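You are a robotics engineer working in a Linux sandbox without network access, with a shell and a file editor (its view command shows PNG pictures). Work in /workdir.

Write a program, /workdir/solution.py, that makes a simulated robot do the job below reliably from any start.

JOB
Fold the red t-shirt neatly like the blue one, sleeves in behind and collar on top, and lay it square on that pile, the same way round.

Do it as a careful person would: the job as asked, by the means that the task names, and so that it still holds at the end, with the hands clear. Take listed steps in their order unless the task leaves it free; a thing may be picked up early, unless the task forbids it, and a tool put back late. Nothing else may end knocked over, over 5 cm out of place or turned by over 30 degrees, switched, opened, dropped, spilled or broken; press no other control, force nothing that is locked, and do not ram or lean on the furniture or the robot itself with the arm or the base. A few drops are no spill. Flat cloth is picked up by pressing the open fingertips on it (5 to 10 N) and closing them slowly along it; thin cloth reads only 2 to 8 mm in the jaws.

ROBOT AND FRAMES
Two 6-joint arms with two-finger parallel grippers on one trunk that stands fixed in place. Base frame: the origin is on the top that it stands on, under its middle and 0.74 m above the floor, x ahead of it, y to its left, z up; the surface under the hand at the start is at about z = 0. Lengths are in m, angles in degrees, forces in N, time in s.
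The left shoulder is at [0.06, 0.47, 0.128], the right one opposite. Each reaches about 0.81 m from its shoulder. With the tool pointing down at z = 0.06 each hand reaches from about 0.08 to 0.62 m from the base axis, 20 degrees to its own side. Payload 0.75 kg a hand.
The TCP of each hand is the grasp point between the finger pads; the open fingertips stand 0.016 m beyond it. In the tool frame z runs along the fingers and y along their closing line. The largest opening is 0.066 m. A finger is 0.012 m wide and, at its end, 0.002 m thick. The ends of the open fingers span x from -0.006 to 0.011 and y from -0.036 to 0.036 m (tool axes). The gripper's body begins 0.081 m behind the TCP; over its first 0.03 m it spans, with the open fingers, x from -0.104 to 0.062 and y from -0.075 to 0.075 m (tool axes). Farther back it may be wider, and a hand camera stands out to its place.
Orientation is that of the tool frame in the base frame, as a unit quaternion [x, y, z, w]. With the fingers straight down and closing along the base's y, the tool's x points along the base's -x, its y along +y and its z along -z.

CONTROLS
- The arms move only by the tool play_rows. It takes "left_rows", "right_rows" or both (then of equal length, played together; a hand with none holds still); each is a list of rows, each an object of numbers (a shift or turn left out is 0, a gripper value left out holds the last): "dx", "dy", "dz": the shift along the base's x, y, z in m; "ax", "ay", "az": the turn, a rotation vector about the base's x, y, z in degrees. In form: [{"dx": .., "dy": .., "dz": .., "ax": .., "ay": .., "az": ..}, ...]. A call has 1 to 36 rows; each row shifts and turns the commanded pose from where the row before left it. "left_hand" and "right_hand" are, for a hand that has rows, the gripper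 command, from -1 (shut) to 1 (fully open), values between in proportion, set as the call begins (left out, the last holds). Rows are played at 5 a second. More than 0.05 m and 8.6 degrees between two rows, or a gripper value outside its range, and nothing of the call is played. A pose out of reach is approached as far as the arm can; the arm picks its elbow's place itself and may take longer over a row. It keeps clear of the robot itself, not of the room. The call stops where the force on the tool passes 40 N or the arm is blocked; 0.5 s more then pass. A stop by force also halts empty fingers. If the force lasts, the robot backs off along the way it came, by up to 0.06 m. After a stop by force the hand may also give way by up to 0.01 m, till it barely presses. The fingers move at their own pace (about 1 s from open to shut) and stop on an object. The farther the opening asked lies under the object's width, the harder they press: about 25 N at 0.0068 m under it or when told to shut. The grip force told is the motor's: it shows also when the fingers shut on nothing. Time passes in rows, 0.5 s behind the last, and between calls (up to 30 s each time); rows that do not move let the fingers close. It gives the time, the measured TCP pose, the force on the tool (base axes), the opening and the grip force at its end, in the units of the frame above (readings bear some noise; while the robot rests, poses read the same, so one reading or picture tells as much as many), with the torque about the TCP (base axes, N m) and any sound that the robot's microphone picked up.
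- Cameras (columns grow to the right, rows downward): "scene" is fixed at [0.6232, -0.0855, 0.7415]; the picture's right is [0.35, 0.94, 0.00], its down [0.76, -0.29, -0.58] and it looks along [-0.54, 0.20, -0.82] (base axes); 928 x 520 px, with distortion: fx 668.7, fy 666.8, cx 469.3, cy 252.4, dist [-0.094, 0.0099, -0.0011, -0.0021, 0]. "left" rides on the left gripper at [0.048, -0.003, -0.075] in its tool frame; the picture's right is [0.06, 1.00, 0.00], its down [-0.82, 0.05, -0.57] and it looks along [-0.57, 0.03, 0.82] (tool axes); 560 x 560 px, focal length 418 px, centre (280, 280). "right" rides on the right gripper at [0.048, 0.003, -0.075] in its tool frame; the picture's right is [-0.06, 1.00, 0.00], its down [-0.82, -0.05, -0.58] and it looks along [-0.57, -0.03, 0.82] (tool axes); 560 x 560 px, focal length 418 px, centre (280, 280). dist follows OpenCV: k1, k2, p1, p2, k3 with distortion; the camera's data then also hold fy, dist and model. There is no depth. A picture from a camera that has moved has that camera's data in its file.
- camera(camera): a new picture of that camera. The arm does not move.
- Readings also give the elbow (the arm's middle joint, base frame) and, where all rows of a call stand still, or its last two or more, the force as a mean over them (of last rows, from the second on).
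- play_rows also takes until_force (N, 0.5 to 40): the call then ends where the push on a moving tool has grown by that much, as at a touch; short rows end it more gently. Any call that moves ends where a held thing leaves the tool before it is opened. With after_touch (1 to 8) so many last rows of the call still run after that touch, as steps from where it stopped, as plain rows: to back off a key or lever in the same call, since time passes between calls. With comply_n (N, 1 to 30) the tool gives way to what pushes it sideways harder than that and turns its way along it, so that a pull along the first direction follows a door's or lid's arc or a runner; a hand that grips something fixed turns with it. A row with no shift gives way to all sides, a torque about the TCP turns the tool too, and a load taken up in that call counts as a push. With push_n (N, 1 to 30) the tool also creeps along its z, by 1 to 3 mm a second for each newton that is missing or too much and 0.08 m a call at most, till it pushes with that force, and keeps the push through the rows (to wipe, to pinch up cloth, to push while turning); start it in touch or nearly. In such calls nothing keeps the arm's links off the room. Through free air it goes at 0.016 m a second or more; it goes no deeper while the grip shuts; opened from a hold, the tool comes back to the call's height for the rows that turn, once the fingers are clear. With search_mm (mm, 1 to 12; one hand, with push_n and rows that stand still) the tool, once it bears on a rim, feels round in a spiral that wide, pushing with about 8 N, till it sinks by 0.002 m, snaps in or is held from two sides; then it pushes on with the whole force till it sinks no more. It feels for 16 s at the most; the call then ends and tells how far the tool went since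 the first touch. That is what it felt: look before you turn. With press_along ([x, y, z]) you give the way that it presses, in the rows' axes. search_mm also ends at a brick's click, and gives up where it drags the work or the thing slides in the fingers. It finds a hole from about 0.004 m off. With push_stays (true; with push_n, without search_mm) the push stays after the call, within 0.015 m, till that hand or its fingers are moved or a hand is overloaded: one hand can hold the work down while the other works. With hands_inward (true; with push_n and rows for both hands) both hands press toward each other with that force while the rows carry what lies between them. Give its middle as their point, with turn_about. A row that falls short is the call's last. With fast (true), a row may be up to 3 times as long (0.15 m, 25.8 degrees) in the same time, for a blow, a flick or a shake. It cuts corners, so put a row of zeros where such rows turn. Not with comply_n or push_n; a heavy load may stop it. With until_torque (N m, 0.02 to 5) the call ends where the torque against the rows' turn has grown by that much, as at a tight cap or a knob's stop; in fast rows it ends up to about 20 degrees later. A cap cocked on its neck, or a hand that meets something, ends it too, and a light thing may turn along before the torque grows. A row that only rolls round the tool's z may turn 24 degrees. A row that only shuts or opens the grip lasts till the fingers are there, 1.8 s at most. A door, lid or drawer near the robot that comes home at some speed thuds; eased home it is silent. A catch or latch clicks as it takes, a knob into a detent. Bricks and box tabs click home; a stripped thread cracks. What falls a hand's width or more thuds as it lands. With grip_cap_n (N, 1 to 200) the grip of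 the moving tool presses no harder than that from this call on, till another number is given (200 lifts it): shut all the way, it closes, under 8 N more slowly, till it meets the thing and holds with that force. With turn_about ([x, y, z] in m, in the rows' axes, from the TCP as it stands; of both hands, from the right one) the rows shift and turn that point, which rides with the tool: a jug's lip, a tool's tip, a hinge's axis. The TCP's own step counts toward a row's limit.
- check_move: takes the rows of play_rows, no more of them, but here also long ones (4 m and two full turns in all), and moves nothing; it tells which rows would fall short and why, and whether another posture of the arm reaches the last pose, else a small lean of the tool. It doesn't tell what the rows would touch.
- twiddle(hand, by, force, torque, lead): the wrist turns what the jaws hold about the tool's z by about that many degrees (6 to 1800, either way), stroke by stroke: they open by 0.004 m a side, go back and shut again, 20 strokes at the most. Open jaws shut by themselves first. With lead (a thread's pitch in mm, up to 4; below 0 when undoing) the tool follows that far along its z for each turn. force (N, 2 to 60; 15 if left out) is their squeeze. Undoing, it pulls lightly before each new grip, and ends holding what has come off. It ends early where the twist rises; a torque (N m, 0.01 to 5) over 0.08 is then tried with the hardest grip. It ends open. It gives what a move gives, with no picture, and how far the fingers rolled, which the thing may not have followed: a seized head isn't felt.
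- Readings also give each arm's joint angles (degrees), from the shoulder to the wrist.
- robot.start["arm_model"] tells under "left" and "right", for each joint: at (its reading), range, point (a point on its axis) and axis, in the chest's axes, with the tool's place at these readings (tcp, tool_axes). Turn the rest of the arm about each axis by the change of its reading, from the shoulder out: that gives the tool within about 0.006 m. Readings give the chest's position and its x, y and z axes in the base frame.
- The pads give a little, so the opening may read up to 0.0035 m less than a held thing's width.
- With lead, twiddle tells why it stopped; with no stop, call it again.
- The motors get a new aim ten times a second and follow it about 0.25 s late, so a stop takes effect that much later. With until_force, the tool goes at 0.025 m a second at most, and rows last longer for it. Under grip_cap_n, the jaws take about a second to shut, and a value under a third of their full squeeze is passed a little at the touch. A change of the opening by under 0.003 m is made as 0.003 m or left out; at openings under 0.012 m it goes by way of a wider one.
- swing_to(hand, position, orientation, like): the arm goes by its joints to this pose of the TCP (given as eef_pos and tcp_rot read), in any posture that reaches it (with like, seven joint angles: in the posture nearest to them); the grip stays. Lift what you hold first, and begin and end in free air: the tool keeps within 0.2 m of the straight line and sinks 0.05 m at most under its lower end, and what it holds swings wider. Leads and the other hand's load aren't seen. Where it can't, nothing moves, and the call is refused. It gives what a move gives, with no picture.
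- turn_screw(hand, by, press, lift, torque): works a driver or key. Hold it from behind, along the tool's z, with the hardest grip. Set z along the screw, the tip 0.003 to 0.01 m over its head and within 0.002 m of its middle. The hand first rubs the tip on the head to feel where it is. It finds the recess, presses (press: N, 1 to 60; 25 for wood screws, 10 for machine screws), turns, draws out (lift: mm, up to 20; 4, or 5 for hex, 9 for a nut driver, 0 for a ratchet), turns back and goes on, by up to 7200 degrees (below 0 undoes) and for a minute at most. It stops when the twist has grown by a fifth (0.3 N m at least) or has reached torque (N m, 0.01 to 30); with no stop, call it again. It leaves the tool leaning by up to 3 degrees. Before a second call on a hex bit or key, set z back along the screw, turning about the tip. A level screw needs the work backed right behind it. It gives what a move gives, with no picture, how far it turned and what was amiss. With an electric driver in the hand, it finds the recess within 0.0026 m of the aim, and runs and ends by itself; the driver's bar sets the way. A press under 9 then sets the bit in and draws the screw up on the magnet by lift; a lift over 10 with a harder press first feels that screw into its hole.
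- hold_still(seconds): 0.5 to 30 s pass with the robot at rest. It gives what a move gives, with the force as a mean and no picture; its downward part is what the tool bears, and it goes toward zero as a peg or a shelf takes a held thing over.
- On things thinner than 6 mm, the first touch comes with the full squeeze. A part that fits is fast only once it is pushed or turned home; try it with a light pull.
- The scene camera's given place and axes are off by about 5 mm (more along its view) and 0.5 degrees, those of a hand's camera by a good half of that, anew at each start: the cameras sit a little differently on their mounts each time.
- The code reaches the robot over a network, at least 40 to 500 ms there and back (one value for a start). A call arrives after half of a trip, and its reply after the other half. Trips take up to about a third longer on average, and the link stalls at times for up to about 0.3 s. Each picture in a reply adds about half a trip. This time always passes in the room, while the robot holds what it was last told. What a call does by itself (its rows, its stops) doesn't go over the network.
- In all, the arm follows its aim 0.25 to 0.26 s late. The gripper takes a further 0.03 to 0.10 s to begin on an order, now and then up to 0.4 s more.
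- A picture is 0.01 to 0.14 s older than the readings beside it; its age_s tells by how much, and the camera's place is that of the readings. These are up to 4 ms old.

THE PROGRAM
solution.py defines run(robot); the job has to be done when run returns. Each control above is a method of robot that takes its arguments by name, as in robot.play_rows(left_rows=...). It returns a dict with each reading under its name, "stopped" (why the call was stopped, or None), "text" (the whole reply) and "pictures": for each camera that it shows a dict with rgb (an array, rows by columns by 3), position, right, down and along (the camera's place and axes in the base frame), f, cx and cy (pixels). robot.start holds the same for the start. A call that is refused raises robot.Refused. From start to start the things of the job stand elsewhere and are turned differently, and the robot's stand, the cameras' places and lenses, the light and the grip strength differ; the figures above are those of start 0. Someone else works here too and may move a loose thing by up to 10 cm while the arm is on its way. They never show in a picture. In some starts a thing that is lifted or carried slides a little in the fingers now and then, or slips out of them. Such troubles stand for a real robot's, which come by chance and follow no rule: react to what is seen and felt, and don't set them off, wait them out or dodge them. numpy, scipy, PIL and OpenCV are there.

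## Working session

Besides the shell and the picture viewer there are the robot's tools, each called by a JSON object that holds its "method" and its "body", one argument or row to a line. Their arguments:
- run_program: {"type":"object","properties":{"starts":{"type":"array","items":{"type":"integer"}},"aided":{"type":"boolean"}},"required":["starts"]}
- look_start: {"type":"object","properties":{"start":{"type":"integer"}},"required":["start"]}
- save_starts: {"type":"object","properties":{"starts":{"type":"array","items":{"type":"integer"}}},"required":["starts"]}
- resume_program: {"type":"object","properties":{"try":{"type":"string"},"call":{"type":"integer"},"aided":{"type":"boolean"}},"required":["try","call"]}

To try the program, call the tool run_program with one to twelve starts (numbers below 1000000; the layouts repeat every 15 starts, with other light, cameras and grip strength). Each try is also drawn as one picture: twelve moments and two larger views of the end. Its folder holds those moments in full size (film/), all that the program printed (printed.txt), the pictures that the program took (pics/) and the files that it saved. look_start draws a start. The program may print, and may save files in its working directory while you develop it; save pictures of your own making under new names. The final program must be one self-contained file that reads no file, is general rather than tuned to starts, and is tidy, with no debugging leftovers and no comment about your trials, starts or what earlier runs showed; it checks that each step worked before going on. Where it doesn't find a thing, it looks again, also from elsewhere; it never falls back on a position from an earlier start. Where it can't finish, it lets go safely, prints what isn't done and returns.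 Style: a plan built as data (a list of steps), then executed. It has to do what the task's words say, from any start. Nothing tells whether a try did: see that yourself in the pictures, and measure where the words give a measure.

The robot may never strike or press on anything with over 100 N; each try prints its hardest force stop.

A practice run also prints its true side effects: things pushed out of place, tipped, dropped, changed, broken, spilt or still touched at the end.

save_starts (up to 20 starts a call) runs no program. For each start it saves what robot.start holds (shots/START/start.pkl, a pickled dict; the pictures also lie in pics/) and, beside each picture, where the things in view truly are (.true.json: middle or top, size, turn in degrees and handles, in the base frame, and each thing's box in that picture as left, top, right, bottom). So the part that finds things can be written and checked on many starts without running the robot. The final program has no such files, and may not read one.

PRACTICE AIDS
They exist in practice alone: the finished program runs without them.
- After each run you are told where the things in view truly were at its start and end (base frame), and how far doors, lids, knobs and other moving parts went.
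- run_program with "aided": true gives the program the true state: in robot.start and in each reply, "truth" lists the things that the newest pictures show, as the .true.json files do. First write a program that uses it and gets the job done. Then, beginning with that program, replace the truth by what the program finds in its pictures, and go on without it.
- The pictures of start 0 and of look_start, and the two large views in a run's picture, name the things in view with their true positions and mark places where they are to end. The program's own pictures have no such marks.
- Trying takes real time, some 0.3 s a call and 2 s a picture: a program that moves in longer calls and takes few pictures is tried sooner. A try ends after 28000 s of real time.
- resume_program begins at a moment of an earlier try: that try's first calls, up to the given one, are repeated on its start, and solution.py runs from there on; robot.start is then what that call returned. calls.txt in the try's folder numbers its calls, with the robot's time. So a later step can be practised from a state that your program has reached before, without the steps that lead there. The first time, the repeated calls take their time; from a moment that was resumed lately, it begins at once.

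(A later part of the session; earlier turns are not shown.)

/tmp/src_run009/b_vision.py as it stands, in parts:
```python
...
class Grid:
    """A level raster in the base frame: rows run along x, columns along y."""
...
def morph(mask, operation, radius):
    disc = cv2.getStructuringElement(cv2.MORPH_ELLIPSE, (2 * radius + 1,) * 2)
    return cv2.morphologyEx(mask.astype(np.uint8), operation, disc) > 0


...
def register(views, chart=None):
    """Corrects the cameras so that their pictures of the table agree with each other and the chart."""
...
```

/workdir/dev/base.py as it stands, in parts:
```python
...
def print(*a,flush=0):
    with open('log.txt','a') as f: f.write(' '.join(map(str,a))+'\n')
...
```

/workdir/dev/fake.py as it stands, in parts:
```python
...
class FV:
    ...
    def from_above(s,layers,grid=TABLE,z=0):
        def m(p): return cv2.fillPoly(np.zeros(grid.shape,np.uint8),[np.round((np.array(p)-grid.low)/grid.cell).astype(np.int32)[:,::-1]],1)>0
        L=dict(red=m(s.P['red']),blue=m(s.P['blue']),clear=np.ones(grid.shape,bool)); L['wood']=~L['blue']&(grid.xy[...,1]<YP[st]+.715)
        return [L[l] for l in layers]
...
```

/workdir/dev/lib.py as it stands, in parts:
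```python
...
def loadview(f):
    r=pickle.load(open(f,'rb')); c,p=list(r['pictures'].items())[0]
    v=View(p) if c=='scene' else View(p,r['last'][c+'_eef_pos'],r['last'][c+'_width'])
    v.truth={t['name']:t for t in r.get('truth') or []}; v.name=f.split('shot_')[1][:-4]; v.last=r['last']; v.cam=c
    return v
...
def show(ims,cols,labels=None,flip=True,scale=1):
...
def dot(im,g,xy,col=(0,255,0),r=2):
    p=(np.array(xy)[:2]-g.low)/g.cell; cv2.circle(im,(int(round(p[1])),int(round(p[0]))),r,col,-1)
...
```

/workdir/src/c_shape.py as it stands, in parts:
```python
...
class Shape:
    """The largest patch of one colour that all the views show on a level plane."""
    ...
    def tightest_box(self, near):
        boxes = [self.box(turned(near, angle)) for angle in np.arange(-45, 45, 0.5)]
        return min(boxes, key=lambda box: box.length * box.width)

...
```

{"method": "run_program", "body": {
  "starts": [15,16,17,18,19,21,22,23,25,26,27,29],
  "aided": true
}}

```text
start 15: the program ran to its end; ended at 708 s after 409 calls; force stops 0; side effects: knit tee is still touched; picture: runs/011_start15/film.png
truly, at the start (base frame, m): red merino t-shirt middle [0.375, 0.013, 0.023], its own corners (two of the hem, then the upper outer ends) [[0.284, 0.019, 0.002], [0.335, -0.057, 0.015], [0.403, -0.087, 0.011], [0.37, 0.12, 0.001]], the middle of its top edge [0.468, -0.05, 0.015], 24% lying open; folded blue t-shirt middle [0.385, -0.384, 0.03], turned -89.0 degrees; folded yellow t-shirt middle [0.391, -0.378, 0.01], turned -91.0 degrees; bare cloth beam middle [0.225, 0.408, 0.016], turned -90.0 degrees; black reed middle [0.527, 0.408, 0.047], turned -90.0 degrees
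truly, at the end (base frame, m): red merino t-shirt middle [0.405, -0.027, 0.014], its own corners (two of the hem, then the upper outer ends) [[0.246, 0.056, 0.026], [0.369, 0.01, 0.025], [0.494, -0.154, 0.003], [0.39, 0.005, 0.002]], the middle of its top edge [0.568, -0.051, 0.006], 45% lying open; bare cloth beam middle [0.225, 0.408, 0.016], turned -90.0 degrees; blue heddle shaft middle [0.422, 0.408, 0.047], turned -90.0 degrees
truly, parts that move: mailer left lid wing turns from 90 (shut) to 0 (open) degrees: 0 at the start, 0 to 0 on the way, 0 at the end; mailer left back ear turns from 90 (shut) to 0 (open) degrees: 0 at the start, 0 to 0 on the way, 0 at the end; mailer left side turns from 90 (shut) to 0 (open) degrees: 0 at the start, 0 to 0 on the way, 0 at the end; mailer lid flap turns from 90 (shut) to 0 (open) degrees: 0 at the start, 0 to 0 on the way, 0 at the end; mailer lid turns from 90 (shut) to 0 (open) degrees: -0 at the start, -0 to -0 on the way, -0 at the end; mailer back wall turns from 90 (shut) to 0 (open) degrees: -0 at the start, -0 to -0 on the way, -0 at the end; mailer left front ear turns from 90 (shut) to 0 (open) degrees: -0 at the start, -0 to -0 on the way, -0 at the end; mailer right lid wing turns from 90 (shut) to 0 (open) degrees: 0 at the start, 0 to 0 on the way, 0 at the end
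lay_flat the shirt lies askew
lay_on_pile the folded shirt is not as wide as the pile
spread the hem does not lie straight
spread the hem does not lie straight
spread the hem does not lie straight
spread the hem does not lie straight
spread the hem does not lie straight
spread the hem does not lie straight
spread the hem does not lie straight
spread the hem does not lie straight
spread the hem does not lie straight
spread the hem does not lie straight
spread the hem does not lie straight
spread the hem does not lie straight
enough

start 16: the program ran to its end; ended at 643 s after 348 calls; force stops 0; side effects: knit tee is still touched; picture: runs/011_start16/film.png
truly, at the start (base frame, m): red merino t-shirt middle [0.355, -0.129, 0.023], its own corners (two of the hem, then the upper outer ends) [[0.27, -0.161, 0.002], [0.347, -0.209, 0.015], [0.422, -0.209, 0.011], [0.306, -0.033, 0.001]], the middle of its top edge [0.466, -0.148, 0.015], 24% lying open; folded blue t-shirt middle [0.335, -0.534, 0.03], turned -89.0 degrees; folded yellow t-shirt middle [0.341, -0.528, 0.01], turned -91.0 degrees; yellow heddle shaft middle [0.302, 0.258, 0.047], turned -90.0 degrees; white raddle middle [0.337, 0.258, 0.047], turned -90.0 degrees; blue heddle shaft middle [0.372, 0.258, 0.047], turned -90.0 degrees; purple warp beam middle [0.239, 0.258, 0.016], turned -90.0 degrees; red heddle shaft middle [0.407, 0.258, 0.047], turned -90.0 degrees; bare cloth beam middle [0.175, 0.258, 0.016], turned -90.0 degrees; green heddle shaft middle [0.442, 0.258, 0.047], turned -90.0 degrees; black reed middle [0.477, 0.258, 0.047], turned -90.0 degrees
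truly, at the end (base frame, m): red merino t-shirt middle [0.306, -0.026, 0.015], its own corners (two of the hem, then the upper outer ends) [[0.355, -0.131, 0.004], [0.452, -0.121, 0.002], [0.373, -0.072, 0.044], [0.214, -0.04, 0.009]], the middle of its top edge [0.184, 0.047, 0.02], 43% lying open; bare cloth beam middle [0.175, 0.258, 0.016], turned -90.0 degrees; purple warp beam middle [0.239, 0.258, 0.016], turned -90.0 degrees; yellow heddle shaft middle [0.302, 0.258, 0.047], turned -90.0 degrees; white raddle middle [0.337, 0.258, 0.047], turned -90.0 degrees; blue heddle shaft middle [0.372, 0.258, 0.047], turned -90.0 degrees; red heddle shaft middle [0.407, 0.258, 0.047], turned -90.0 degrees; green heddle shaft middle [0.442, 0.258, 0.047], turned -90.0 degrees; black reed middle [0.477, 0.258, 0.047], turned -90.0 degrees
fold_across the folded shirt is not as wide as the pile
spread the hem does not lie straight
spread the hem does not lie straight
spread the hem does not lie straight
spread the hem does not lie straight
spread the hem does not lie straight
spread the hem does not lie straight
spread the hem does not lie straight
spread the hem does not lie straight
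spread the hem does not lie straight
spread the hem does not lie straight
spread the hem does not lie straight
spread the hem does not lie straight
spread the hem does not lie straight
spread the hem does not lie straight
enough

start 17: the program ran to its end; ended at 309 s after 163 calls; force stops 0; side effects: none; picture: runs/011_start17/film.png
truly, at the start (base frame, m): red merino t-shirt middle [0.387, -0.181, 0.023], its own corners (two of the hem, then the upper outer ends) [[0.306, -0.222, 0.002], [0.388, -0.261, 0.015], [0.462, -0.252, 0.011], [0.328, -0.091, 0.001]], the middle of its top edge [0.499, -0.187, 0.015], 24% lying open; folded blue t-shirt middle [0.385, -0.534, 0.03], turned -89.0 degrees; folded yellow t-shirt middle [0.391, -0.529, 0.01], turned -91.0 degrees; white raddle middle [0.388, 0.258, 0.047], turned -90.0 degrees; blue heddle shaft middle [0.423, 0.258, 0.047], turned -90.0 degrees; yellow heddle shaft middle [0.353, 0.258, 0.047], turned -90.0 degrees; red heddle shaft middle [0.458, 0.258, 0.047], turned -90.0 degrees; green heddle shaft middle [0.493, 0.258, 0.047], turned -90.0 degrees; black reed middle [0.528, 0.258, 0.047], turned -90.0 degrees; purple warp beam middle [0.289, 0.258, 0.016], turned -90.0 degrees; bare cloth beam middle [0.225, 0.258, 0.016], turned -90.0 degrees
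truly, at the end (base frame, m): red merino t-shirt middle [0.367, -0.537, 0.055], its own corners (two of the hem, then the upper outer ends) [[0.455, -0.531, 0.05], [0.452, -0.567, 0.052], [0.427, -0.537, 0.064], [0.389, -0.487, 0.056]], the middle of its top edge [0.459, -0.547, 0.055], 27% lying open; yellow heddle shaft middle [0.353, 0.258, 0.047], turned -90.0 degrees; white raddle middle [0.388, 0.258, 0.047], turned -90.0 degrees; blue heddle shaft middle [0.423, 0.258, 0.047], turned -90.0 degrees; purple warp beam middle [0.289, 0.258, 0.016], turned -90.0 degrees; red heddle shaft middle [0.458, 0.258, 0.047], turned -90.0 degrees; bare cloth beam middle [0.225, 0.258, 0.016], turned -90.0 degrees; green heddle shaft middle [0.493, 0.258, 0.047], turned -90.0 degrees; black reed middle [0.528, 0.258, 0.047], turned -90.0 degrees; folded blue t-shirt middle [0.38, -0.535, 0.03], turned -90.0 degrees; folded yellow t-shirt middle [0.39, -0.533, 0.01], turned -90.0 degrees
truly, parts that move: mailer left lid wing turns from 90 (shut) to 0 (open) degrees: 0 at the start, 0 to 0 on the way, 0 at the end; mailer left back ear turns from 90 (shut) to 0 (open) degrees: 0 at the start, 0 to 0 on the way, 0 at the end; mailer left side turns from 90 (shut) to 0 (open) degrees: 0 at the start, 0 to 0 on the way, 0 at the end; mailer lid flap turns from 90 (shut) to 0 (open) degrees: 0 at the start, 0 to 0 on the way, 0 at the end; mailer lid turns from 90 (shut) to 0 (open) degrees: -0 at the start, -0 to -0 on the way, -0 at the end

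start 18: the program ran to its end; ended at 598 s after 332 calls; force stops 0; side effects: none; picture: runs/011_start18/film.png
truly, at the start (base frame, m): red merino t-shirt middle [0.357, -0.229, 0.023], its own corners (two of the hem, then the upper outer ends) [[0.269, -0.251, 0.002], [0.341, -0.308, 0.015], [0.415, -0.315, 0.011], [0.319, -0.128, 0.001]], the middle of its top edge [0.465, -0.259, 0.015], 24% lying open; folded blue t-shirt middle [0.385, -0.584, 0.03], turned -89.0 degrees; folded yellow t-shirt middle [0.391, -0.579, 0.01], turned -91.0 degrees; white raddle middle [0.388, 0.208, 0.047], turned -90.0 degrees; blue heddle shaft middle [0.423, 0.208, 0.047], turned -90.0 degrees; yellow heddle shaft middle [0.353, 0.208, 0.047], turned -90.0 degrees; red heddle shaft middle [0.458, 0.208, 0.047], turned -90.0 degrees; green heddle shaft middle [0.493, 0.208, 0.047], turned -90.0 degrees; black reed middle [0.528, 0.208, 0.047], turned -90.0 degrees; purple warp beam middle [0.289, 0.208, 0.016], turned -90.0 degrees; bare cloth beam middle [0.225, 0.208, 0.016], turned -90.0 degrees; purple spool middle [0.24, -0.765, 0.011], turned -90.0 degrees
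truly, at the end (base frame, m): red merino t-shirt middle [0.337, -0.078, 0.014], its own corners (two of the hem, then the upper outer ends) [[0.47, -0.118, 0.005], [0.476, -0.216, 0.002], [0.425, -0.102, 0.038], [0.344, 0.007, 0.007]], the middle of its top edge [0.219, 0.019, 0.019], 41% lying open
fold_across a hand did not get where it was sent
spread a hand did not get where it was sent
spread a hand did not get where it was sent
spread a hand did not get where it was sent
spread the hem does not lie straight
spread the hem does not lie straight
spread the hem does not lie straight
spread the hem does not lie straight
spread the hem does not lie straight
spread the hem does not lie straight
spread the hem does not lie straight
fold_across the folded shirt is not as wide as the pile
spread the hem does not lie straight
enough

start 19: the program ran to its end; ended at 670 s after 349 calls; force stops 0; side effects: knit tee is still touched; picture: runs/011_start19/film.png
truly, at the start (base frame, m): red merino t-shirt middle [0.413, -0.039, 0.023], its own corners (two of the hem, then the upper outer ends) [[0.322, -0.027, 0.002], [0.368, -0.106, 0.015], [0.435, -0.141, 0.011], [0.414, 0.069, 0.001]], the middle of its top edge [0.502, -0.107, 0.015], 24% lying open; folded blue t-shirt middle [0.385, -0.434, 0.03], turned -89.0 degrees; blue heddle shaft middle [0.422, 0.358, 0.047], turned -90.0 degrees; folded yellow t-shirt middle [0.391, -0.428, 0.01], turned -91.0 degrees; black reed middle [0.527, 0.358, 0.047], turned -90.0 degrees
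truly, at the end (base frame, m): red merino t-shirt middle [0.348, -0.035, 0.022], its own corners (two of the hem, then the upper outer ends) [[0.229, 0.088, 0.057], [0.232, 0.075, 0.064], [0.431, -0.144, 0.016], [0.35, -0.122, 0.001]], the middle of its top edge [0.421, -0.108, 0.001], 37% lying open; yellow heddle shaft middle [0.352, 0.358, 0.047], turned -90.0 degrees; white raddle middle [0.387, 0.358, 0.047], turned -90.0 degrees; blue heddle shaft middle [0.422, 0.358, 0.047], turned -90.0 degrees; red heddle shaft middle [0.457, 0.358, 0.047], turned -90.0 degrees; green heddle shaft middle [0.492, 0.358, 0.047], turned -90.0 degrees; black reed middle [0.527, 0.358, 0.047], turned -90.0 degrees
fold_across the folded shirt is not as wide as the pile
spread the hem does not lie straight
spread the hem does not lie straight
spread the hem does not lie straight
spread the hem does not lie straight
spread the hem does not lie straight
spread the hem does not lie straight
lay_flat the front of the collar does not show
fold_second_side a pinch caught no cloth
fold_second_side the folded shirt is not as wide as the pile
spread the hem does not lie straight
spread the hem does not lie straight
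enough

start 21: the program ran to its end; ended at 630 s after 350 calls; force stops 0; side effects: knit tee is still touched; picture: runs/011_start21/film.png
truly, at the start (base frame, m): red merino t-shirt middle [0.381, 0.16, 0.023], its own corners (two of the hem, then the upper outer ends) [[0.296, 0.126, 0.002], [0.375, 0.079, 0.015], [0.45, 0.082, 0.011], [0.33, 0.254, 0.001]], the middle of its top edge [0.492, 0.144, 0.015], 24% lying open; folded blue t-shirt middle [0.385, -0.284, 0.03], turned -89.0 degrees; yellow heddle shaft middle [0.352, 0.508, 0.047], turned -90.0 degrees; white raddle middle [0.387, 0.508, 0.047], turned -90.0 degrees; blue heddle shaft middle [0.422, 0.508, 0.047], turned -90.0 degrees; folded yellow t-shirt middle [0.391, -0.278, 0.01], turned -91.0 degrees; red heddle shaft middle [0.457, 0.508, 0.047], turned -90.0 degrees; purple warp beam middle [0.289, 0.508, 0.016], turned -90.0 degrees; green heddle shaft middle [0.492, 0.508, 0.047], turned -90.0 degrees; black reed middle [0.527, 0.508, 0.047], turned -90.0 degrees
truly, at the end (base frame, m): red merino t-shirt middle [0.3, -0.004, 0.02], its own corners (two of the hem, then the upper outer ends) [[0.39, 0.068, 0.006], [0.389, 0.115, 0.002], [0.402, -0.047, 0.001], [0.255, 0.032, 0.04]], the middle of its top edge [0.237, -0.07, 0.019], 39% lying open; folded blue t-shirt middle [0.385, -0.284, 0.03], turned -89.0 degrees; folded yellow t-shirt middle [0.391, -0.278, 0.01], turned -91.0 degrees; purple spool middle [0.24, -0.465, 0.011], turned -90.0 degrees; blue spool middle [0.24, -0.54, 0.011], turned -90.0 degrees
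truly, parts that move: mailer left back ear turns from 90 (shut) to 0 (open) degrees: 0 at the start, 0 to 0 on the way, 0 at the end; mailer left side turns from 90 (shut) to 0 (open) degrees: 0 at the start, 0 to 0 on the way, 0 at the end
lay_flat the shirt lies askew
fold_across the folded shirt is not as wide as the pile
spread the hem does not lie straight
spread the hem does not lie straight
spread the hem does not lie straight
spread the hem does not lie straight
spread the hem does not lie straight
lay_flat the front of the collar does not show
fold_across the folded shirt is not as wide as the pile
spread the hem does not lie straight
spread the hem does not lie straight
enough

start 22: the program ran to its end; ended at 365 s after 199 calls; force stops 0; side effects: none; picture: runs/011_start22/film.png
truly, at the start (base frame, m): red merino t-shirt middle [0.387, -0.257, 0.023], its own corners (two of the hem, then the upper outer ends) [[0.296, -0.259, 0.002], [0.354, -0.33, 0.015], [0.425, -0.354, 0.011], [0.373, -0.15, 0.001]], the middle of its top edge [0.486, -0.311, 0.015], 24% lying open; white raddle middle [0.387, 0.208, 0.047], turned -90.0 degrees; blue heddle shaft middle [0.422, 0.208, 0.047], turned -90.0 degrees; yellow heddle shaft middle [0.352, 0.208, 0.047], turned -90.0 degrees; red heddle shaft middle [0.457, 0.208, 0.047], turned -90.0 degrees; green heddle shaft middle [0.492, 0.208, 0.047], turned -90.0 degrees; folded blue t-shirt middle [0.385, -0.584, 0.03], turned -89.0 degrees; black reed middle [0.527, 0.208, 0.047], turned -90.0 degrees; purple warp beam middle [0.289, 0.208, 0.016], turned -90.0 degrees; folded yellow t-shirt middle [0.391, -0.578, 0.01], turned -91.0 degrees; bare cloth beam middle [0.225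, 0.208, 0.016], turned -90.0 degrees
truly, at the end (base frame, m): red merino t-shirt middle [0.379, -0.593, 0.055], its own corners (two of the hem, then the upper outer ends) [[0.49, -0.551, 0.049], [0.454, -0.597, 0.059], [0.434, -0.582, 0.06], [0.401, -0.601, 0.058]], the middle of its top edge [0.468, -0.589, 0.064], 27% lying open; yellow heddle shaft middle [0.352, 0.208, 0.047], turned -90.0 degrees; white raddle middle [0.387, 0.208, 0.047], turned -90.0 degrees; blue heddle shaft middle [0.422, 0.208, 0.047], turned -90.0 degrees; red heddle shaft middle [0.457, 0.208, 0.047], turned -90.0 degrees; purple warp beam middle [0.289, 0.208, 0.016], turned -90.0 degrees; bare cloth beam middle [0.225, 0.208, 0.016], turned -90.0 degrees; green heddle shaft middle [0.492, 0.208, 0.047], turned -90.0 degrees; black reed middle [0.527, 0.208, 0.047], turned -90.0 degrees; folded blue t-shirt middle [0.392, -0.58, 0.03], turned -97.0 degrees; folded yellow t-shirt middle [0.383, -0.573, 0.01], turned -94.0 degrees
truly, parts that move: mailer left lid wing turns from 90 (shut) to 0 (open) degrees: 0 at the start, 0 to 0 on the way, 0 at the end; mailer left back ear turns from 90 (shut) to 0 (open) degrees: 0 at the start, 0 to 0 on the way, 0 at the end; mailer left side turns from 90 (shut) to 0 (open) degrees: 0 at the start, 0 to 0 on the way, 0 at the end; mailer lid flap turns from 90 (shut) to 0 (open) degrees: 0 at the start, 0 to 0 on the way, 0 at the end; mailer lid turns from 90 (shut) to 0 (open) degrees: -0 at the start, -0 to -0 on the way, -0 at the end; mailer left front ear turns from 90 (shut) to 0 (open) degrees: -0 at the start, -0 to -0 on the way, -0 at the end
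fetch_pile the pile is not within reach
lay_on_pile a pinch caught no cloth
return_pile the pile is not in its place

start 23: the program ran to its end; ended at 1506 s after 1120 calls; force stops 0; side effects: none; picture: runs/011_start23/film.png
truly, at the start (base frame, m): red merino t-shirt middle [0.427, -0.202, 0.023], its own corners (two of the hem, then the upper outer ends) [[0.337, -0.213, 0.002], [0.401, -0.278, 0.015], [0.474, -0.295, 0.011], [0.402, -0.097, 0.001]], the middle of its top edge [0.531, -0.245, 0.015], 24% lying open; folded blue t-shirt middle [0.385, -0.534, 0.03], turned -89.0 degrees; folded yellow t-shirt middle [0.391, -0.528, 0.01], turned -91.0 degrees; white raddle middle [0.387, 0.258, 0.047], turned -90.0 degrees; blue heddle shaft middle [0.422, 0.258, 0.047], turned -90.0 degrees; yellow heddle shaft middle [0.352, 0.258, 0.047], turned -90.0 degrees; red heddle shaft middle [0.457, 0.258, 0.047], turned -90.0 degrees; green heddle shaft middle [0.492, 0.258, 0.047], turned -90.0 degrees; black reed middle [0.527, 0.258, 0.047], turned -90.0 degrees; purple warp beam middle [0.289, 0.258, 0.016], turned -90.0 degrees; bare cloth beam middle [0.225, 0.258, 0.016], turned -90.0 degrees
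truly, at the end (base frame, m): red merino t-shirt middle [0.531, -0.039, 0.014], its own corners (two of the hem, then the upper outer ends) [[0.614, 0.02, 0.007], [0.609, -0.11, 0.006], [0.569, -0.041, 0.011], [0.578, -0.03, 0.019]], the middle of its top edge [0.626, -0.048, 0.002], 28% lying open; yellow heddle shaft middle [0.352, 0.258, 0.047], turned -90.0 degrees; white raddle middle [0.387, 0.258, 0.047], turned -90.0 degrees; blue heddle shaft middle [0.422, 0.258, 0.047], turned -90.0 degrees; purple warp beam middle [0.289, 0.258, 0.016], turned -90.0 degrees; red heddle shaft middle [0.457, 0.258, 0.047], turned -90.0 degrees; bare cloth beam middle [0.228, 0.258, 0.016], turned -85.0 degrees; green heddle shaft middle [0.492, 0.258, 0.047], turned -90.0 degrees; black reed middle [0.527, 0.258, 0.047], turned -90.0 degrees; folded blue t-shirt middle [0.368, -0.534, 0.03], turned -92.0 degrees; folded yellow t-shirt middle [0.372, -0.532, 0.01], turned -91.0 degrees
truly, parts that move: mailer left lid wing turns from 90 (shut) to 0 (open) degrees: 0 at the start, 0 to 0 on the way, 0 at the end; mailer left back ear turns from 90 (shut) to 0 (open) degrees: 0 at the start, 0 to 0 on the way, 0 at the end; mailer left side turns from 90 (shut) to 0 (open) degrees: 0 at the start, 0 to 0 on the way, 0 at the end; mailer lid flap turns from 90 (shut) to 0 (open) degrees: 0 at the start, 0 to 0 on the way, 0 at the end; mailer lid turns from 90 (shut) to 0 (open) degrees: -0 at the start, -0 to -0 on the way, -0 at the end
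h
spread the place is out of reach
spread the place is out of reach
spread the place is out of reach
spread the place is out of reach
spread the place is out of reach
spread the place is out of reach
spread the place is out of reach
spread the place is out of reach
spread the place is out of reach
spread the place is out of reach
spread the place is out of reach
spread the place is out of reach
spread the place is out of reach
spread the place is out of reach
spread the place is out of reach
spread the place is out of reach
spread the place is out of reach
spread the place is out of reach
spread the place is out of reach
spread the place is out of reach
spread the place is out of reach
spread the place is out of reach
spread the place is out of reach
spread the place is out of reach
spread the place is out of reach
spread the place is out of reach
spread the place is out of reach
spread the place is out of reach
spread the place is out of reach
spread the place is out of reach
spread the place is out of reach
spread the place is out of reach
spread the place is out of reach
spread the place is out of reach
spread the place is out of reach
spread the place is out of reach
spread the place is out of reach
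spread the place is out of reach
spread the place is out of reach
spread the place is out of reach
spread the place is out of reach
spread the place is out of reach
spread the place is out of reach
spread the place is out of reach
spread the place is out of reach
spread the place is out of reach
spread the place is out of reach
spread the place is out of reach
spread the place is out of reach
spread the place is out of reach
spread the place is out of reach
spread the place is out of reach
spread the place is out of reach
spread the place is out of reach
spread the place is out of reach
spread the place is out of reach
spread the place is out of reach
spread the place is out of reach
spread the place is out of reach
spread the place is out of reach
spread the place is out of reach
spread the place is out of reach
spread the place is out of reach
spread the place is out of reach
spread the place is out of reach
spread the place is out of reach
Stopped, as the place is out of reach. Not done: spread the shirt; lay it flat, front up; fold one side and sleeve behind; fold the other side and sleeve behind; fold the lower half behind; make room for the pile; slide the pile to where both hands reach it; lay the shirt on the pile; slide the pile back to its place.

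start 25: the program ran to its end; ended at 625 s after 334 calls; force stops 0; side effects: knit tee is still touched; picture: runs/011_start25/film.png
truly, at the start (base frame, m): red merino t-shirt middle [0.402, -0.019, 0.023], its own corners (two of the hem, then the upper outer ends) [[0.316, -0.05, 0.002], [0.393, -0.099, 0.015], [0.468, -0.1, 0.011], [0.354, 0.077, 0.001]], the middle of its top edge [0.512, -0.039, 0.015], 24% lying open; folded blue t-shirt middle [0.385, -0.434, 0.03], turned -89.0 degrees; folded yellow t-shirt middle [0.391, -0.429, 0.01], turned -91.0 degrees; yellow heddle shaft middle [0.353, 0.358, 0.047], turned -90.0 degrees; white raddle middle [0.388, 0.358, 0.047], turned -90.0 degrees; blue heddle shaft middle [0.423, 0.358, 0.047], turned -90.0 degrees; red heddle shaft middle [0.458, 0.358, 0.047], turned -90.0 degrees; purple warp beam middle [0.289, 0.358, 0.016], turned -90.0 degrees; green heddle shaft middle [0.493, 0.358, 0.047], turned -90.0 degrees; bare cloth beam middle [0.225, 0.358, 0.016], turned -90.0 degrees; black reed middle [0.528, 0.358, 0.047], turned -90.0 degrees
truly, at the end (base frame, m): red merino t-shirt middle [0.361, -0.011, 0.015], its own corners (two of the hem, then the upper outer ends) [[0.362, -0.03, 0.002], [0.448, 0.03, 0.002], [0.511, 0.112, 0.02], [0.19, -0.151, 0.01]], the middle of its top edge [0.404, -0.051, 0.021], 34% lying open; black reed middle [0.528, 0.358, 0.047], turned -90.0 degrees; green heddle shaft middle [0.493, 0.358, 0.047], turned -90.0 degrees; red heddle shaft middle [0.458, 0.358, 0.047], turned -90.0 degrees; blue heddle shaft middle [0.423, 0.358, 0.047], turned -90.0 degrees; white raddle middle [0.388, 0.358, 0.047], turned -90.0 degrees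; yellow heddle shaft middle [0.353, 0.358, 0.047], turned -90.0 degrees; purple warp beam middle [0.289, 0.358, 0.016], turned -90.0 degrees; folded yellow t-shirt middle [0.391, -0.429, 0.01], turned -91.0 degrees; folded blue t-shirt middle [0.385, -0.434, 0.03], turned -89.0 degrees; bare cloth beam middle [0.225, 0.358, 0.016], turned -90.0 degrees
fold_across the folded shirt is not as wide as the pile
spread the hem does not lie straight
spread the hem does not lie straight
spread the cloth slipped out
spread the hem does not lie straight
spread the hem does not lie straight
spread the hem does not lie straight
spread the hem does not lie straight
spread the hem does not lie straight
spread the hem does not lie straight
spread the hem does not lie straight
spread the hem does not lie straight
spread the hem does not lie straight
spread the hem does not lie straight
enough

start 26: the program ran to its end; ended at 654 s after 354 calls; force stops 0; side effects: knit tee is still touched; picture: runs/011_start26/film.png
truly, at the start (base frame, m): red merino t-shirt middle [0.356, 0.22, 0.023], its own corners (two of the hem, then the upper outer ends) [[0.265, 0.213, 0.002], [0.326, 0.145, 0.015], [0.398, 0.124, 0.011], [0.336, 0.325, 0.001]], the middle of its top edge [0.457, 0.171, 0.015], 24% lying open; mailer left lid wing middle [0.339, -0.536, 0.002], turned to 0.0 degrees (shut 90.0, open 0.0); blue spool middle [0.24, -0.44, 0.011], turned -90.0 degrees; mailer left back ear middle [0.252, -0.526, 0.002], turned to 0.0 degrees (shut 90.0, open 0.0); mailer lid flap middle [0.416, -0.64, 0.002], turned to 0.0 degrees (shut 90.0, open 0.0); mailer lid middle [0.337, -0.64, 0.002], turned to -0.0 degrees (shut 90.0, open 0.0); purple spool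 middle [0.24, -0.365, 0.011], turned -90.0 degrees; leaflet middle [0.589, -0.64, 0.133], turned -90.0 degrees; mailer back wall middle [0.253, -0.64, 0.002], turned to -0.0 degrees (shut 90.0, open 0.0); mailer left side middle [0.163, -0.526, 0.002], turned to 0.0 degrees (shut 90.0, open 0.0); folded blue t-shirt middle [0.385, -0.184, 0.03], turned -89.0 degrees; mailer right lid wing middle [0.339, -0.744, 0.002], turned to 0.0 degrees (shut 90.0, open 0.0); mailer middle [0.163, -0.64, 0.002], turned -90.0 degrees; folded yellow t-shirt middle [0.391, -0.179, 0.01], turned -91.0 degrees; yellow heddle shaft middle [0.353, 0.608, 0.047], turned -90.0 degrees; white raddle middle [0.388, 0.608, 0.047], turned -90.0 degrees
truly, at the end (base frame, m): red merino t-shirt middle [0.316, 0.123, 0.01], its own corners (two of the hem, then the upper outer ends) [[0.453, 0.303, 0.002], [0.407, 0.133, 0.019], [0.163, -0.037, 0.008], [0.425, 0.184, 0.001]], the middle of its top edge [0.217, 0.135, 0.002], 39% lying open; folded blue t-shirt middle [0.385, -0.184, 0.03], turned -89.0 degrees; folded yellow t-shirt middle [0.391, -0.179, 0.01], turned -91.0 degrees; purple spool middle [0.24, -0.365, 0.011], turned -90.0 degrees; blue spool middle [0.24, -0.44, 0.011], turned -90.0 degrees; mailer left lid wing middle [0.339, -0.536, 0.002], turned to 0.0 degrees (shut 90.0, open 0.0); mailer left back ear middle [0.252, -0.526, 0.002], turned to 0.0 degrees (shut 90.0, open 0.0); blue heddle shaft middle [0.423, 0.608, 0.047], turned -90.0 degrees; red heddle shaft middle [0.458, 0.608, 0.047], turned -90.0 degrees; white raddle middle [0.388, 0.608, 0.047], turned -90.0 degrees; mailer left side middle [0.163, -0.526, 0.002], turned to 0.0 degrees (shut 90.0, open 0.0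); green heddle shaft middle [0.493, 0.608, 0.047], turned -90.0 degrees; yellow heddle shaft middle [0.353, 0.608, 0.047], turned -90.0 degrees
truly, parts that move: mailer left lid wing turns from 90 (shut) to 0 (open) degrees: 0 at the start, 0 to 0 on the way, 0 at the end; mailer left back ear turns from 90 (shut) to 0 (open) degrees: 0 at the start, 0 to 0 on the way, 0 at the end; mailer lid flap turns from 90 (shut) to 0 (open) degrees: 0 at the start, 0 to 0 on the way, 0 at the end; mailer lid turns from 90 (shut) to 0 (open) degrees: -0 at the start, -0 to -0 on the way, -0 at the end; mailer back wall turns from 90 (shut) to 0 (open) degrees: -0 at the start, -0 to -0 on the way, -0 at the end; mailer left side turns from 90 (shut) to 0 (open) degrees: 0 at the start, 0 to 0 on the way, 0 at the end; mailer right lid wing turns from 90 (shut) to 0 (open) degrees: 0 at the start, 0 to 0 on the way, 0 at the end
lay_flat the hem does not lie straight
lay_flat the hem does not lie straight
spread the hem does not lie straight
spread the hem does not lie straight
spread the hem does not lie straight
spread the hem does not lie straight
spread the hem does not lie straight
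spread the hem does not lie straight
spread the hem does not lie straight
spread the hem does not lie straight
spread the hem does not lie straight
spread the hem does not lie straight
fold_first_side the first side fold is crooked
spread the hem does not lie straight
spread the hem does not lie straight
spread the hem does not lie straight
spread the hem does not lie straight
enough

start 27: the program ran to its end; ended at 282 s after 159 calls; force stops 0; side effects: none; picture: runs/011_start27/film.png
truly, at the start (base frame, m): red merino t-shirt middle [0.321, 0.032, 0.023], its own corners (two of the hem, then the upper outer ends) [[0.232, 0.015, 0.002], [0.3, -0.046, 0.015], [0.374, -0.058, 0.011], [0.29, 0.135, 0.001]], the middle of its top edge [0.427, -0.006, 0.015], 24% lying open; folded blue t-shirt middle [0.385, -0.384, 0.03], turned -89.0 degrees; folded yellow t-shirt middle [0.391, -0.379, 0.01], turned -91.0 degrees; white raddle middle [0.388, 0.408, 0.047], turned -90.0 degrees; blue heddle shaft middle [0.423, 0.408, 0.047], turned -90.0 degrees; green heddle shaft middle [0.493, 0.408, 0.047], turned -90.0 degrees; black reed middle [0.528, 0.408, 0.047], turned -90.0 degrees
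truly, at the end (base frame, m): red merino t-shirt middle [0.359, -0.388, 0.054], its own corners (two of the hem, then the upper outer ends) [[0.44, -0.362, 0.058], [0.434, -0.437, 0.052], [0.407, -0.412, 0.057], [0.406, -0.391, 0.049]], the middle of its top edge [0.455, -0.392, 0.042], 28% lying open; folded blue t-shirt middle [0.37, -0.383, 0.03], turned -93.0 degrees; folded yellow t-shirt middle [0.378, -0.379, 0.01], turned -92.0 degrees; purple spool middle [0.24, -0.565, 0.011], turned -90.0 degrees
truly, parts that move: mailer left lid wing turns from 90 (shut) to 0 (open) degrees: 0 at the start, 0 to 0 on the way, 0 at the end; mailer left back ear turns from 90 (shut) to 0 (open) degrees: 0 at the start, 0 to 0 on the way, 0 at the end; mailer left side turns from 90 (shut) to 0 (open) degrees: 0 at the start, 0 to 0 on the way, 0 at the end; mailer lid flap turns from 90 (shut) to 0 (open) degrees: 0 at the start, 0 to 0 on the way, 0 at the end; mailer lid turns from 90 (shut) to 0 (open) degrees: -0 at the start, -0 to -0 on the way, -0 at the end; mailer back wall turns from 90 (shut) to 0 (open) degrees: -0 at the start, -0 to -0 on the way, -0 at the end; mailer left front ear turns from 90 (shut) to 0 (open) degrees: -0 at the start, -0 to -0 on the way, -0 at the end

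start 29: the program ran to its end; ended at 654 s after 372 calls; force stops 0; side effects: knit tee is still touched; picture: runs/011_start29/film.png
truly, at the start (base frame, m): red merino t-shirt middle [0.296, -0.079, 0.023], its own corners (two of the hem, then the upper outer ends) [[0.207, -0.061, 0.002], [0.247, -0.143, 0.015], [0.312, -0.182, 0.011], [0.305, 0.028, 0.001]], the middle of its top edge [0.381, -0.153, 0.015], 24% lying open; yellow heddle shaft middle [0.352, 0.308, 0.047], turned -90.0 degrees; purple warp beam middle [0.289, 0.308, 0.016], turned -90.0 degrees; white raddle middle [0.387, 0.308, 0.047], turned -90.0 degrees; bare cloth beam middle [0.225, 0.308, 0.016], turned -90.0 degrees; blue heddle shaft middle [0.422, 0.308, 0.047], turned -90.0 degrees; red heddle shaft middle [0.457, 0.308, 0.047], turned -90.0 degrees; green heddle shaft middle [0.492, 0.308, 0.047], turned -90.0 degrees; folded blue t-shirt middle [0.385, -0.484, 0.03], turned -89.0 degrees; folded yellow t-shirt middle [0.391, -0.478, 0.01], turned -91.0 degrees; black reed middle [0.527, 0.308, 0.047], turned -90.0 degrees
truly, at the end (base frame, m): red merino t-shirt middle [0.31, -0.024, 0.007], its own corners (two of the hem, then the upper outer ends) [[0.236, -0.219, 0.002], [0.405, -0.217, 0.005], [0.48, 0.094, 0.006], [0.331, 0.053, 0.007]], the middle of its top edge [0.28, 0.142, 0.002], 67% lying open; yellow heddle shaft middle [0.352, 0.308, 0.047], turned -90.0 degrees; white raddle middle [0.387, 0.308, 0.047], turned -90.0 degrees; purple warp beam middle [0.289, 0.308, 0.016], turned -90.0 degrees; blue heddle shaft middle [0.422, 0.308, 0.047], turned -90.0 degrees; red heddle shaft middle [0.457, 0.308, 0.047], turned -90.0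 degrees; bare cloth beam middle [0.225, 0.308, 0.016], turned -90.0 degrees; green heddle shaft middle [0.492, 0.308, 0.047], turned -90.0 degrees; black reed middle [0.527, 0.308, 0.047], turned -90.0 degrees; folded yellow t-shirt middle [0.391, -0.478, 0.01], turned -91.0 degrees; folded blue t-shirt middle [0.385, -0.484, 0.03], turned -89.0 degrees
fold_across the folded shirt is not as wide as the pile
spread the hem does not lie straight
spread the hem does not lie straight
spread the hem does not lie straight
spread the hem does not lie straight
spread the hem does not lie straight
spread the hem does not lie straight
spread the hem does not lie straight
spread the hem does not lie straight
spread the hem does not lie straight
spread the hem does not lie straight
fold_first_side a pinch caught no cloth
fold_first_side a pinch caught no cloth
enough
```

```bash
cd /workdir; cat > dev/sum.py <<'E'
import glob,sys,re
run=int(sys.argv[1]); keys=sys.argv[2].split(',')
for D in sorted(glob.glob(f'/workdir/runs/{run:03d}_*')):
    if len(sys.argv)>3 and D.split('start')[1] not in sys.argv[3].split(','): continue
    L=open(D+'/log.txt').read().split('\n'); print('==',D.split('start')[1],re.sub(r"'wall': \d+,? ?|'",'',L[0][L[0].index('{'):]))
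    last=None
    for l in L:
        w=l.split()
        if len(w)>2 and w[1]=='clearbench' and last and 'all' not in keys: break
        if len(w)>2 and w[2] in keys:
            t=re.sub(r'\s+',' ',' '.join(w[2:])).replace('0.','.')
            if t!=last: print('  ',w[1][:7],t[:150])
            last=t
E
python3 dev/sum.py 11 side1,neat,laid,home
cat > dev/top.py <<'E'
# top.py cols size half  RUN:start:tag ...   (tag[@k]: registered top view, k-th occurrence (default first, * all); =pattern: raw picture; ~pattern raw crop round shirt)
from lib import *
cols,size,half=int(sys.argv[1]),int(sys.argv[2]),float(sys.argv[3])
ims=[];lab=[]
def pick(L,k):
    if k=='*': return L
    if '_' in k: a,b=k.split('_'); return L[int(a):int(b)]
    return L[int(k):][:1]
for it in sys.argv[4:]:
  run,ss,tags=it.split(':')
  for s in (ss.split(',') if ss else [d.split('start')[1] for d in sorted(glob.glob(f'/workdir/runs/{int(run):03d}_*'))]):
   D=glob.glob(f'/workdir/runs/{int(run):03d}_*start{s}')[0]
   for tag in tags.split(','):
    tag,k=(tag+'@0').split('@')[:2]
    if tag[0] in '=~':
        for f in pick(sorted(glob.glob(f'{D}/shot_*{tag[1:]}*.pkl')),k):
            v=loadview(f); im=v.rgb
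            if tag[0]=='~':
                n,l,st,ce=cv2.connectedComponentsWithStats(morph(v.red,cv2.MORPH_CLOSE,15).astype(np.uint8))
                if n>1:
                    j=1+st[1:,4].argmax(); h=min(260,max(st[j,2:4])//2+30); c=np.clip(st[j,:2]+st[j,2:4]//2,h,np.array(im.shape[1::-1])-h); im=im[c[1]-h:c[1]+h,c[0]-h:c[0]+h]
            if v.axes[1][2]>.3: im=im[::-1,::-1]
            ims.append(cv2.resize(im,(size,size),interpolation=cv2.INTER_AREA if len(im)>size else cv2.INTER_CUBIC)[::-1,::-1]); lab.append(f'{s} {v.name}')
        continue
    G=[]
    for f in sorted(glob.glob(f'{D}/shot_*_left_{tag}.pkl')):
        g=glob.glob(f'{D}/shot_%03d_right_{tag}.pkl'%(int(f.split('shot_')[1].split('_')[0])+1))
        if g: G.append([f]+g)
    for fs in pick(G,k):
        w=[loadview(f) for f in fs]; register(w); T=w[-1].truth.get('red merino t-shirt'); z=.055 if 'pile' in tag and k!='0' else .008
        S=Shape(w,'red',z); B=S.tightest_box(X); c=B[0]; g=Grid(c-half,c+half,2*half/size)
        A=[v.from_above(('rgb','clear'),g,z) for v in w]
        im=np.ascontiguousarray(sum(a*m[...,None] for a,m in A)/np.maximum(1,sum(m*1. for a,m in A))[...,None])
        if T:
            for q,col in zip(T['own_corners']+[T['neck']],[(0,255,0)]*2+[(0,255,255)]*2+[(255,255,0)]): dot(im,g,q,col)
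        for x in np.arange(0,.7,.05):
            for y in np.arange(-.8,.5,.05): dot(im,g,(x,y),(255,255,255),0)
        ims.append(im); lab.append(f'{s} {tag[:7]} {w[0].name[:3]} %.3fx%.3f'%B[2:]+(' z%.3f'%T['top_z'] if T else ''))
show(ims,cols,lab)
E
cd dev; python3 top.py 6 320 0.2 11::foldsecondside 11::foldacross
```

```text
== 15 {}
   foldfir side1 [ .195 -.036] [-.998 -.067] .005 .063 .795 hemwide .196
   foldsec neat ([ .282 -.042] [-.101 .995] .387 .176) fill .882 collar -.005 .838
   foldacr neat ([ .353 -.048] [.999 .033] .206 .194) fill .843 collar .013 .711
   layonpi neat ([ .53 -.046] [.998 .067] .214 .193) fill .834 collar .003 .669
   layonpi neat ([ .306 -.126] [.999 .046] .220 .210) fill .830 collar -.013 .675
== 16 {slack: 0.012}
   foldfir side1 [ .204 -.072] [-1. .] .008 .071 .804 hemwide .201
   foldsec neat ([ .286 -.069] [.017 1. ] .382 .162) fill .901 collar .001 .819
   foldacr neat ([ .352 -.038] [ .998 -.067] .190 .197) fill .824 collar .017 .767
== 17 {narrow: 0.008}
   foldfir side1 [ .195 -.052] [-1. -.017] .005 .068 .705 hemwide .211
   foldsec neat ([ .278 -.054] [.001 1. ] .390 .162) fill .919 collar .007 .724
   foldacr neat ([ .34 -.045] [.999 .033] .196 .193) fill .817 collar -.003 .735
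   layonpi neat ([ .518 -.04 ] [ 1. -.] .198 .190) fill .806 collar .008 .636
   layonpi neat ([ .301 -.124] [ .998 -.063] .195 .187) fill .850 collar -.008 .717
   layonpi laid [-.009 -.004] -7.595 (.205 .185)
   returnp home [-.001 -.003] -2.539
== 18 {}
   foldfir side1 [ .192 -.101] [-1. .017] .008 .071 .805 hemwide .221
   foldsec neat ([ .282 -.102] [-.036 .999] .387 .173) fill .896 collar -.000 .817
== 19 {inward: 30}
   foldfir side1 [ .202 -.037] [-1. .] .002 .070 .757 hemwide .211
   foldsec neat ([ .29 -.037] [.044 .999] .385 .172) fill .919 collar .006 .745
   foldacr neat ([ .348 -.034] [ 1. -.] .202 .210) fill .802 collar .021 .530
== 21 {}
   foldfir side1 [.202 .051] [-1. .] .002 .053 .776 hemwide .205
   foldsec neat ([.297 .053] [-. -1.] .384 .160) fill .932 collar -.004 .792
   foldacr neat ([ .363 -.024] [ .998 -.067] .207 .197) fill .782 collar .002 .813
== 22 {slack: 0.012, narrow: 0.008}
   foldfir side1 [ .198 -.104] [-.999 .033] .010 .053 .754 hemwide .217
   foldsec neat ([ .291 -.106] [-.002 1. ] .386 .168) fill .872 collar .003 .773
   foldacr neat ([ .347 -.087] [.999 .033] .192 .193) fill .827 collar .003 .771
   layonpi neat ([ .486 -.09 ] [ .999 -.033] .193 .194) fill .810 collar -.002 .699
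   layonpi neat ([ .489 -.087] [ 1. -.] .188 .192) fill .838 collar .004 .696
   layonpi neat ([ .281 -.106] [ .995 -.103] .192 .188) fill .819 collar .010 .717
   layonpi laid [-.015 .005] -1.909 (.195 .189)
   returnp home [-.03 -.009] -7.405
   returnp home [ .018 -.012] -7.405
== 23 {inward: 30, narrow: 0.008}
   foldfir side1 [ .194 -.041] [-1. .] .006 .065 .775 hemwide .209
   foldsec neat ([ .275 -.043] [-.026 1. ] .390 .157) fill .915 collar .001 .782
   foldacr neat ([ .344 -.043] [.998 .067] .204 .193) fill .809 collar -.010 .773
   layonpi neat ([ .532 -.04 ] [.999 .033] .200 .195) fill .823 collar -.007 .500
== 25 {slack0: 0.0}
   foldfir side1 [ .198 -.031] [-.998 .067] .005 .078 .796 hemwide .217
   foldsec neat ([ .29 -.032] [.067 .998] .384 .171) fill .921 collar .000 .785
   foldacr neat ([ .345 -.028] [ .991 -.132] .189 .212) fill .853 collar .014 .775
== 26 {slack0: 0.0}
   foldfir side1 [.213 .082] [-.998 .067] .009 .049 .514 hemwide .204
== 27 {slack: 0.012, slack0: 0.0}
   foldfir side1 [ .2 -.044] [-1. .] .002 .055 .749 hemwide .205
   foldsec neat ([ .292 -.046] [-.026 1. ] .384 .158) fill .930 collar .003 .801
   foldacr neat ([ .342 -.037] [.999 .033] .199 .189) fill .805 collar .004 .659
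   layonpi neat ([ .526 -.047] [.998 .067] .201 .193) fill .798 collar -.003 .681
   layonpi neat ([ .314 -.124] [.999 .033] .198 .190) fill .810 collar -.001 .745
   layonpi laid [-.01 .002] 1.909 (.198 .190)
   returnp home [-.009 -. ] -5.723
== 29 {inward: 30, slack: 0.012}
   foldfir side1 [ .205 -.026] [-1. -.017] .007 .066 .790 hemwide .240
   foldsec neat ([ .288 -.029] [-.034 .999] .382 .182) fill .834 collar .007 .742
   foldacr neat ([ .345 -.048] [ .995 -.1 ] .203 .198) fill .790 collar .020 .915
```

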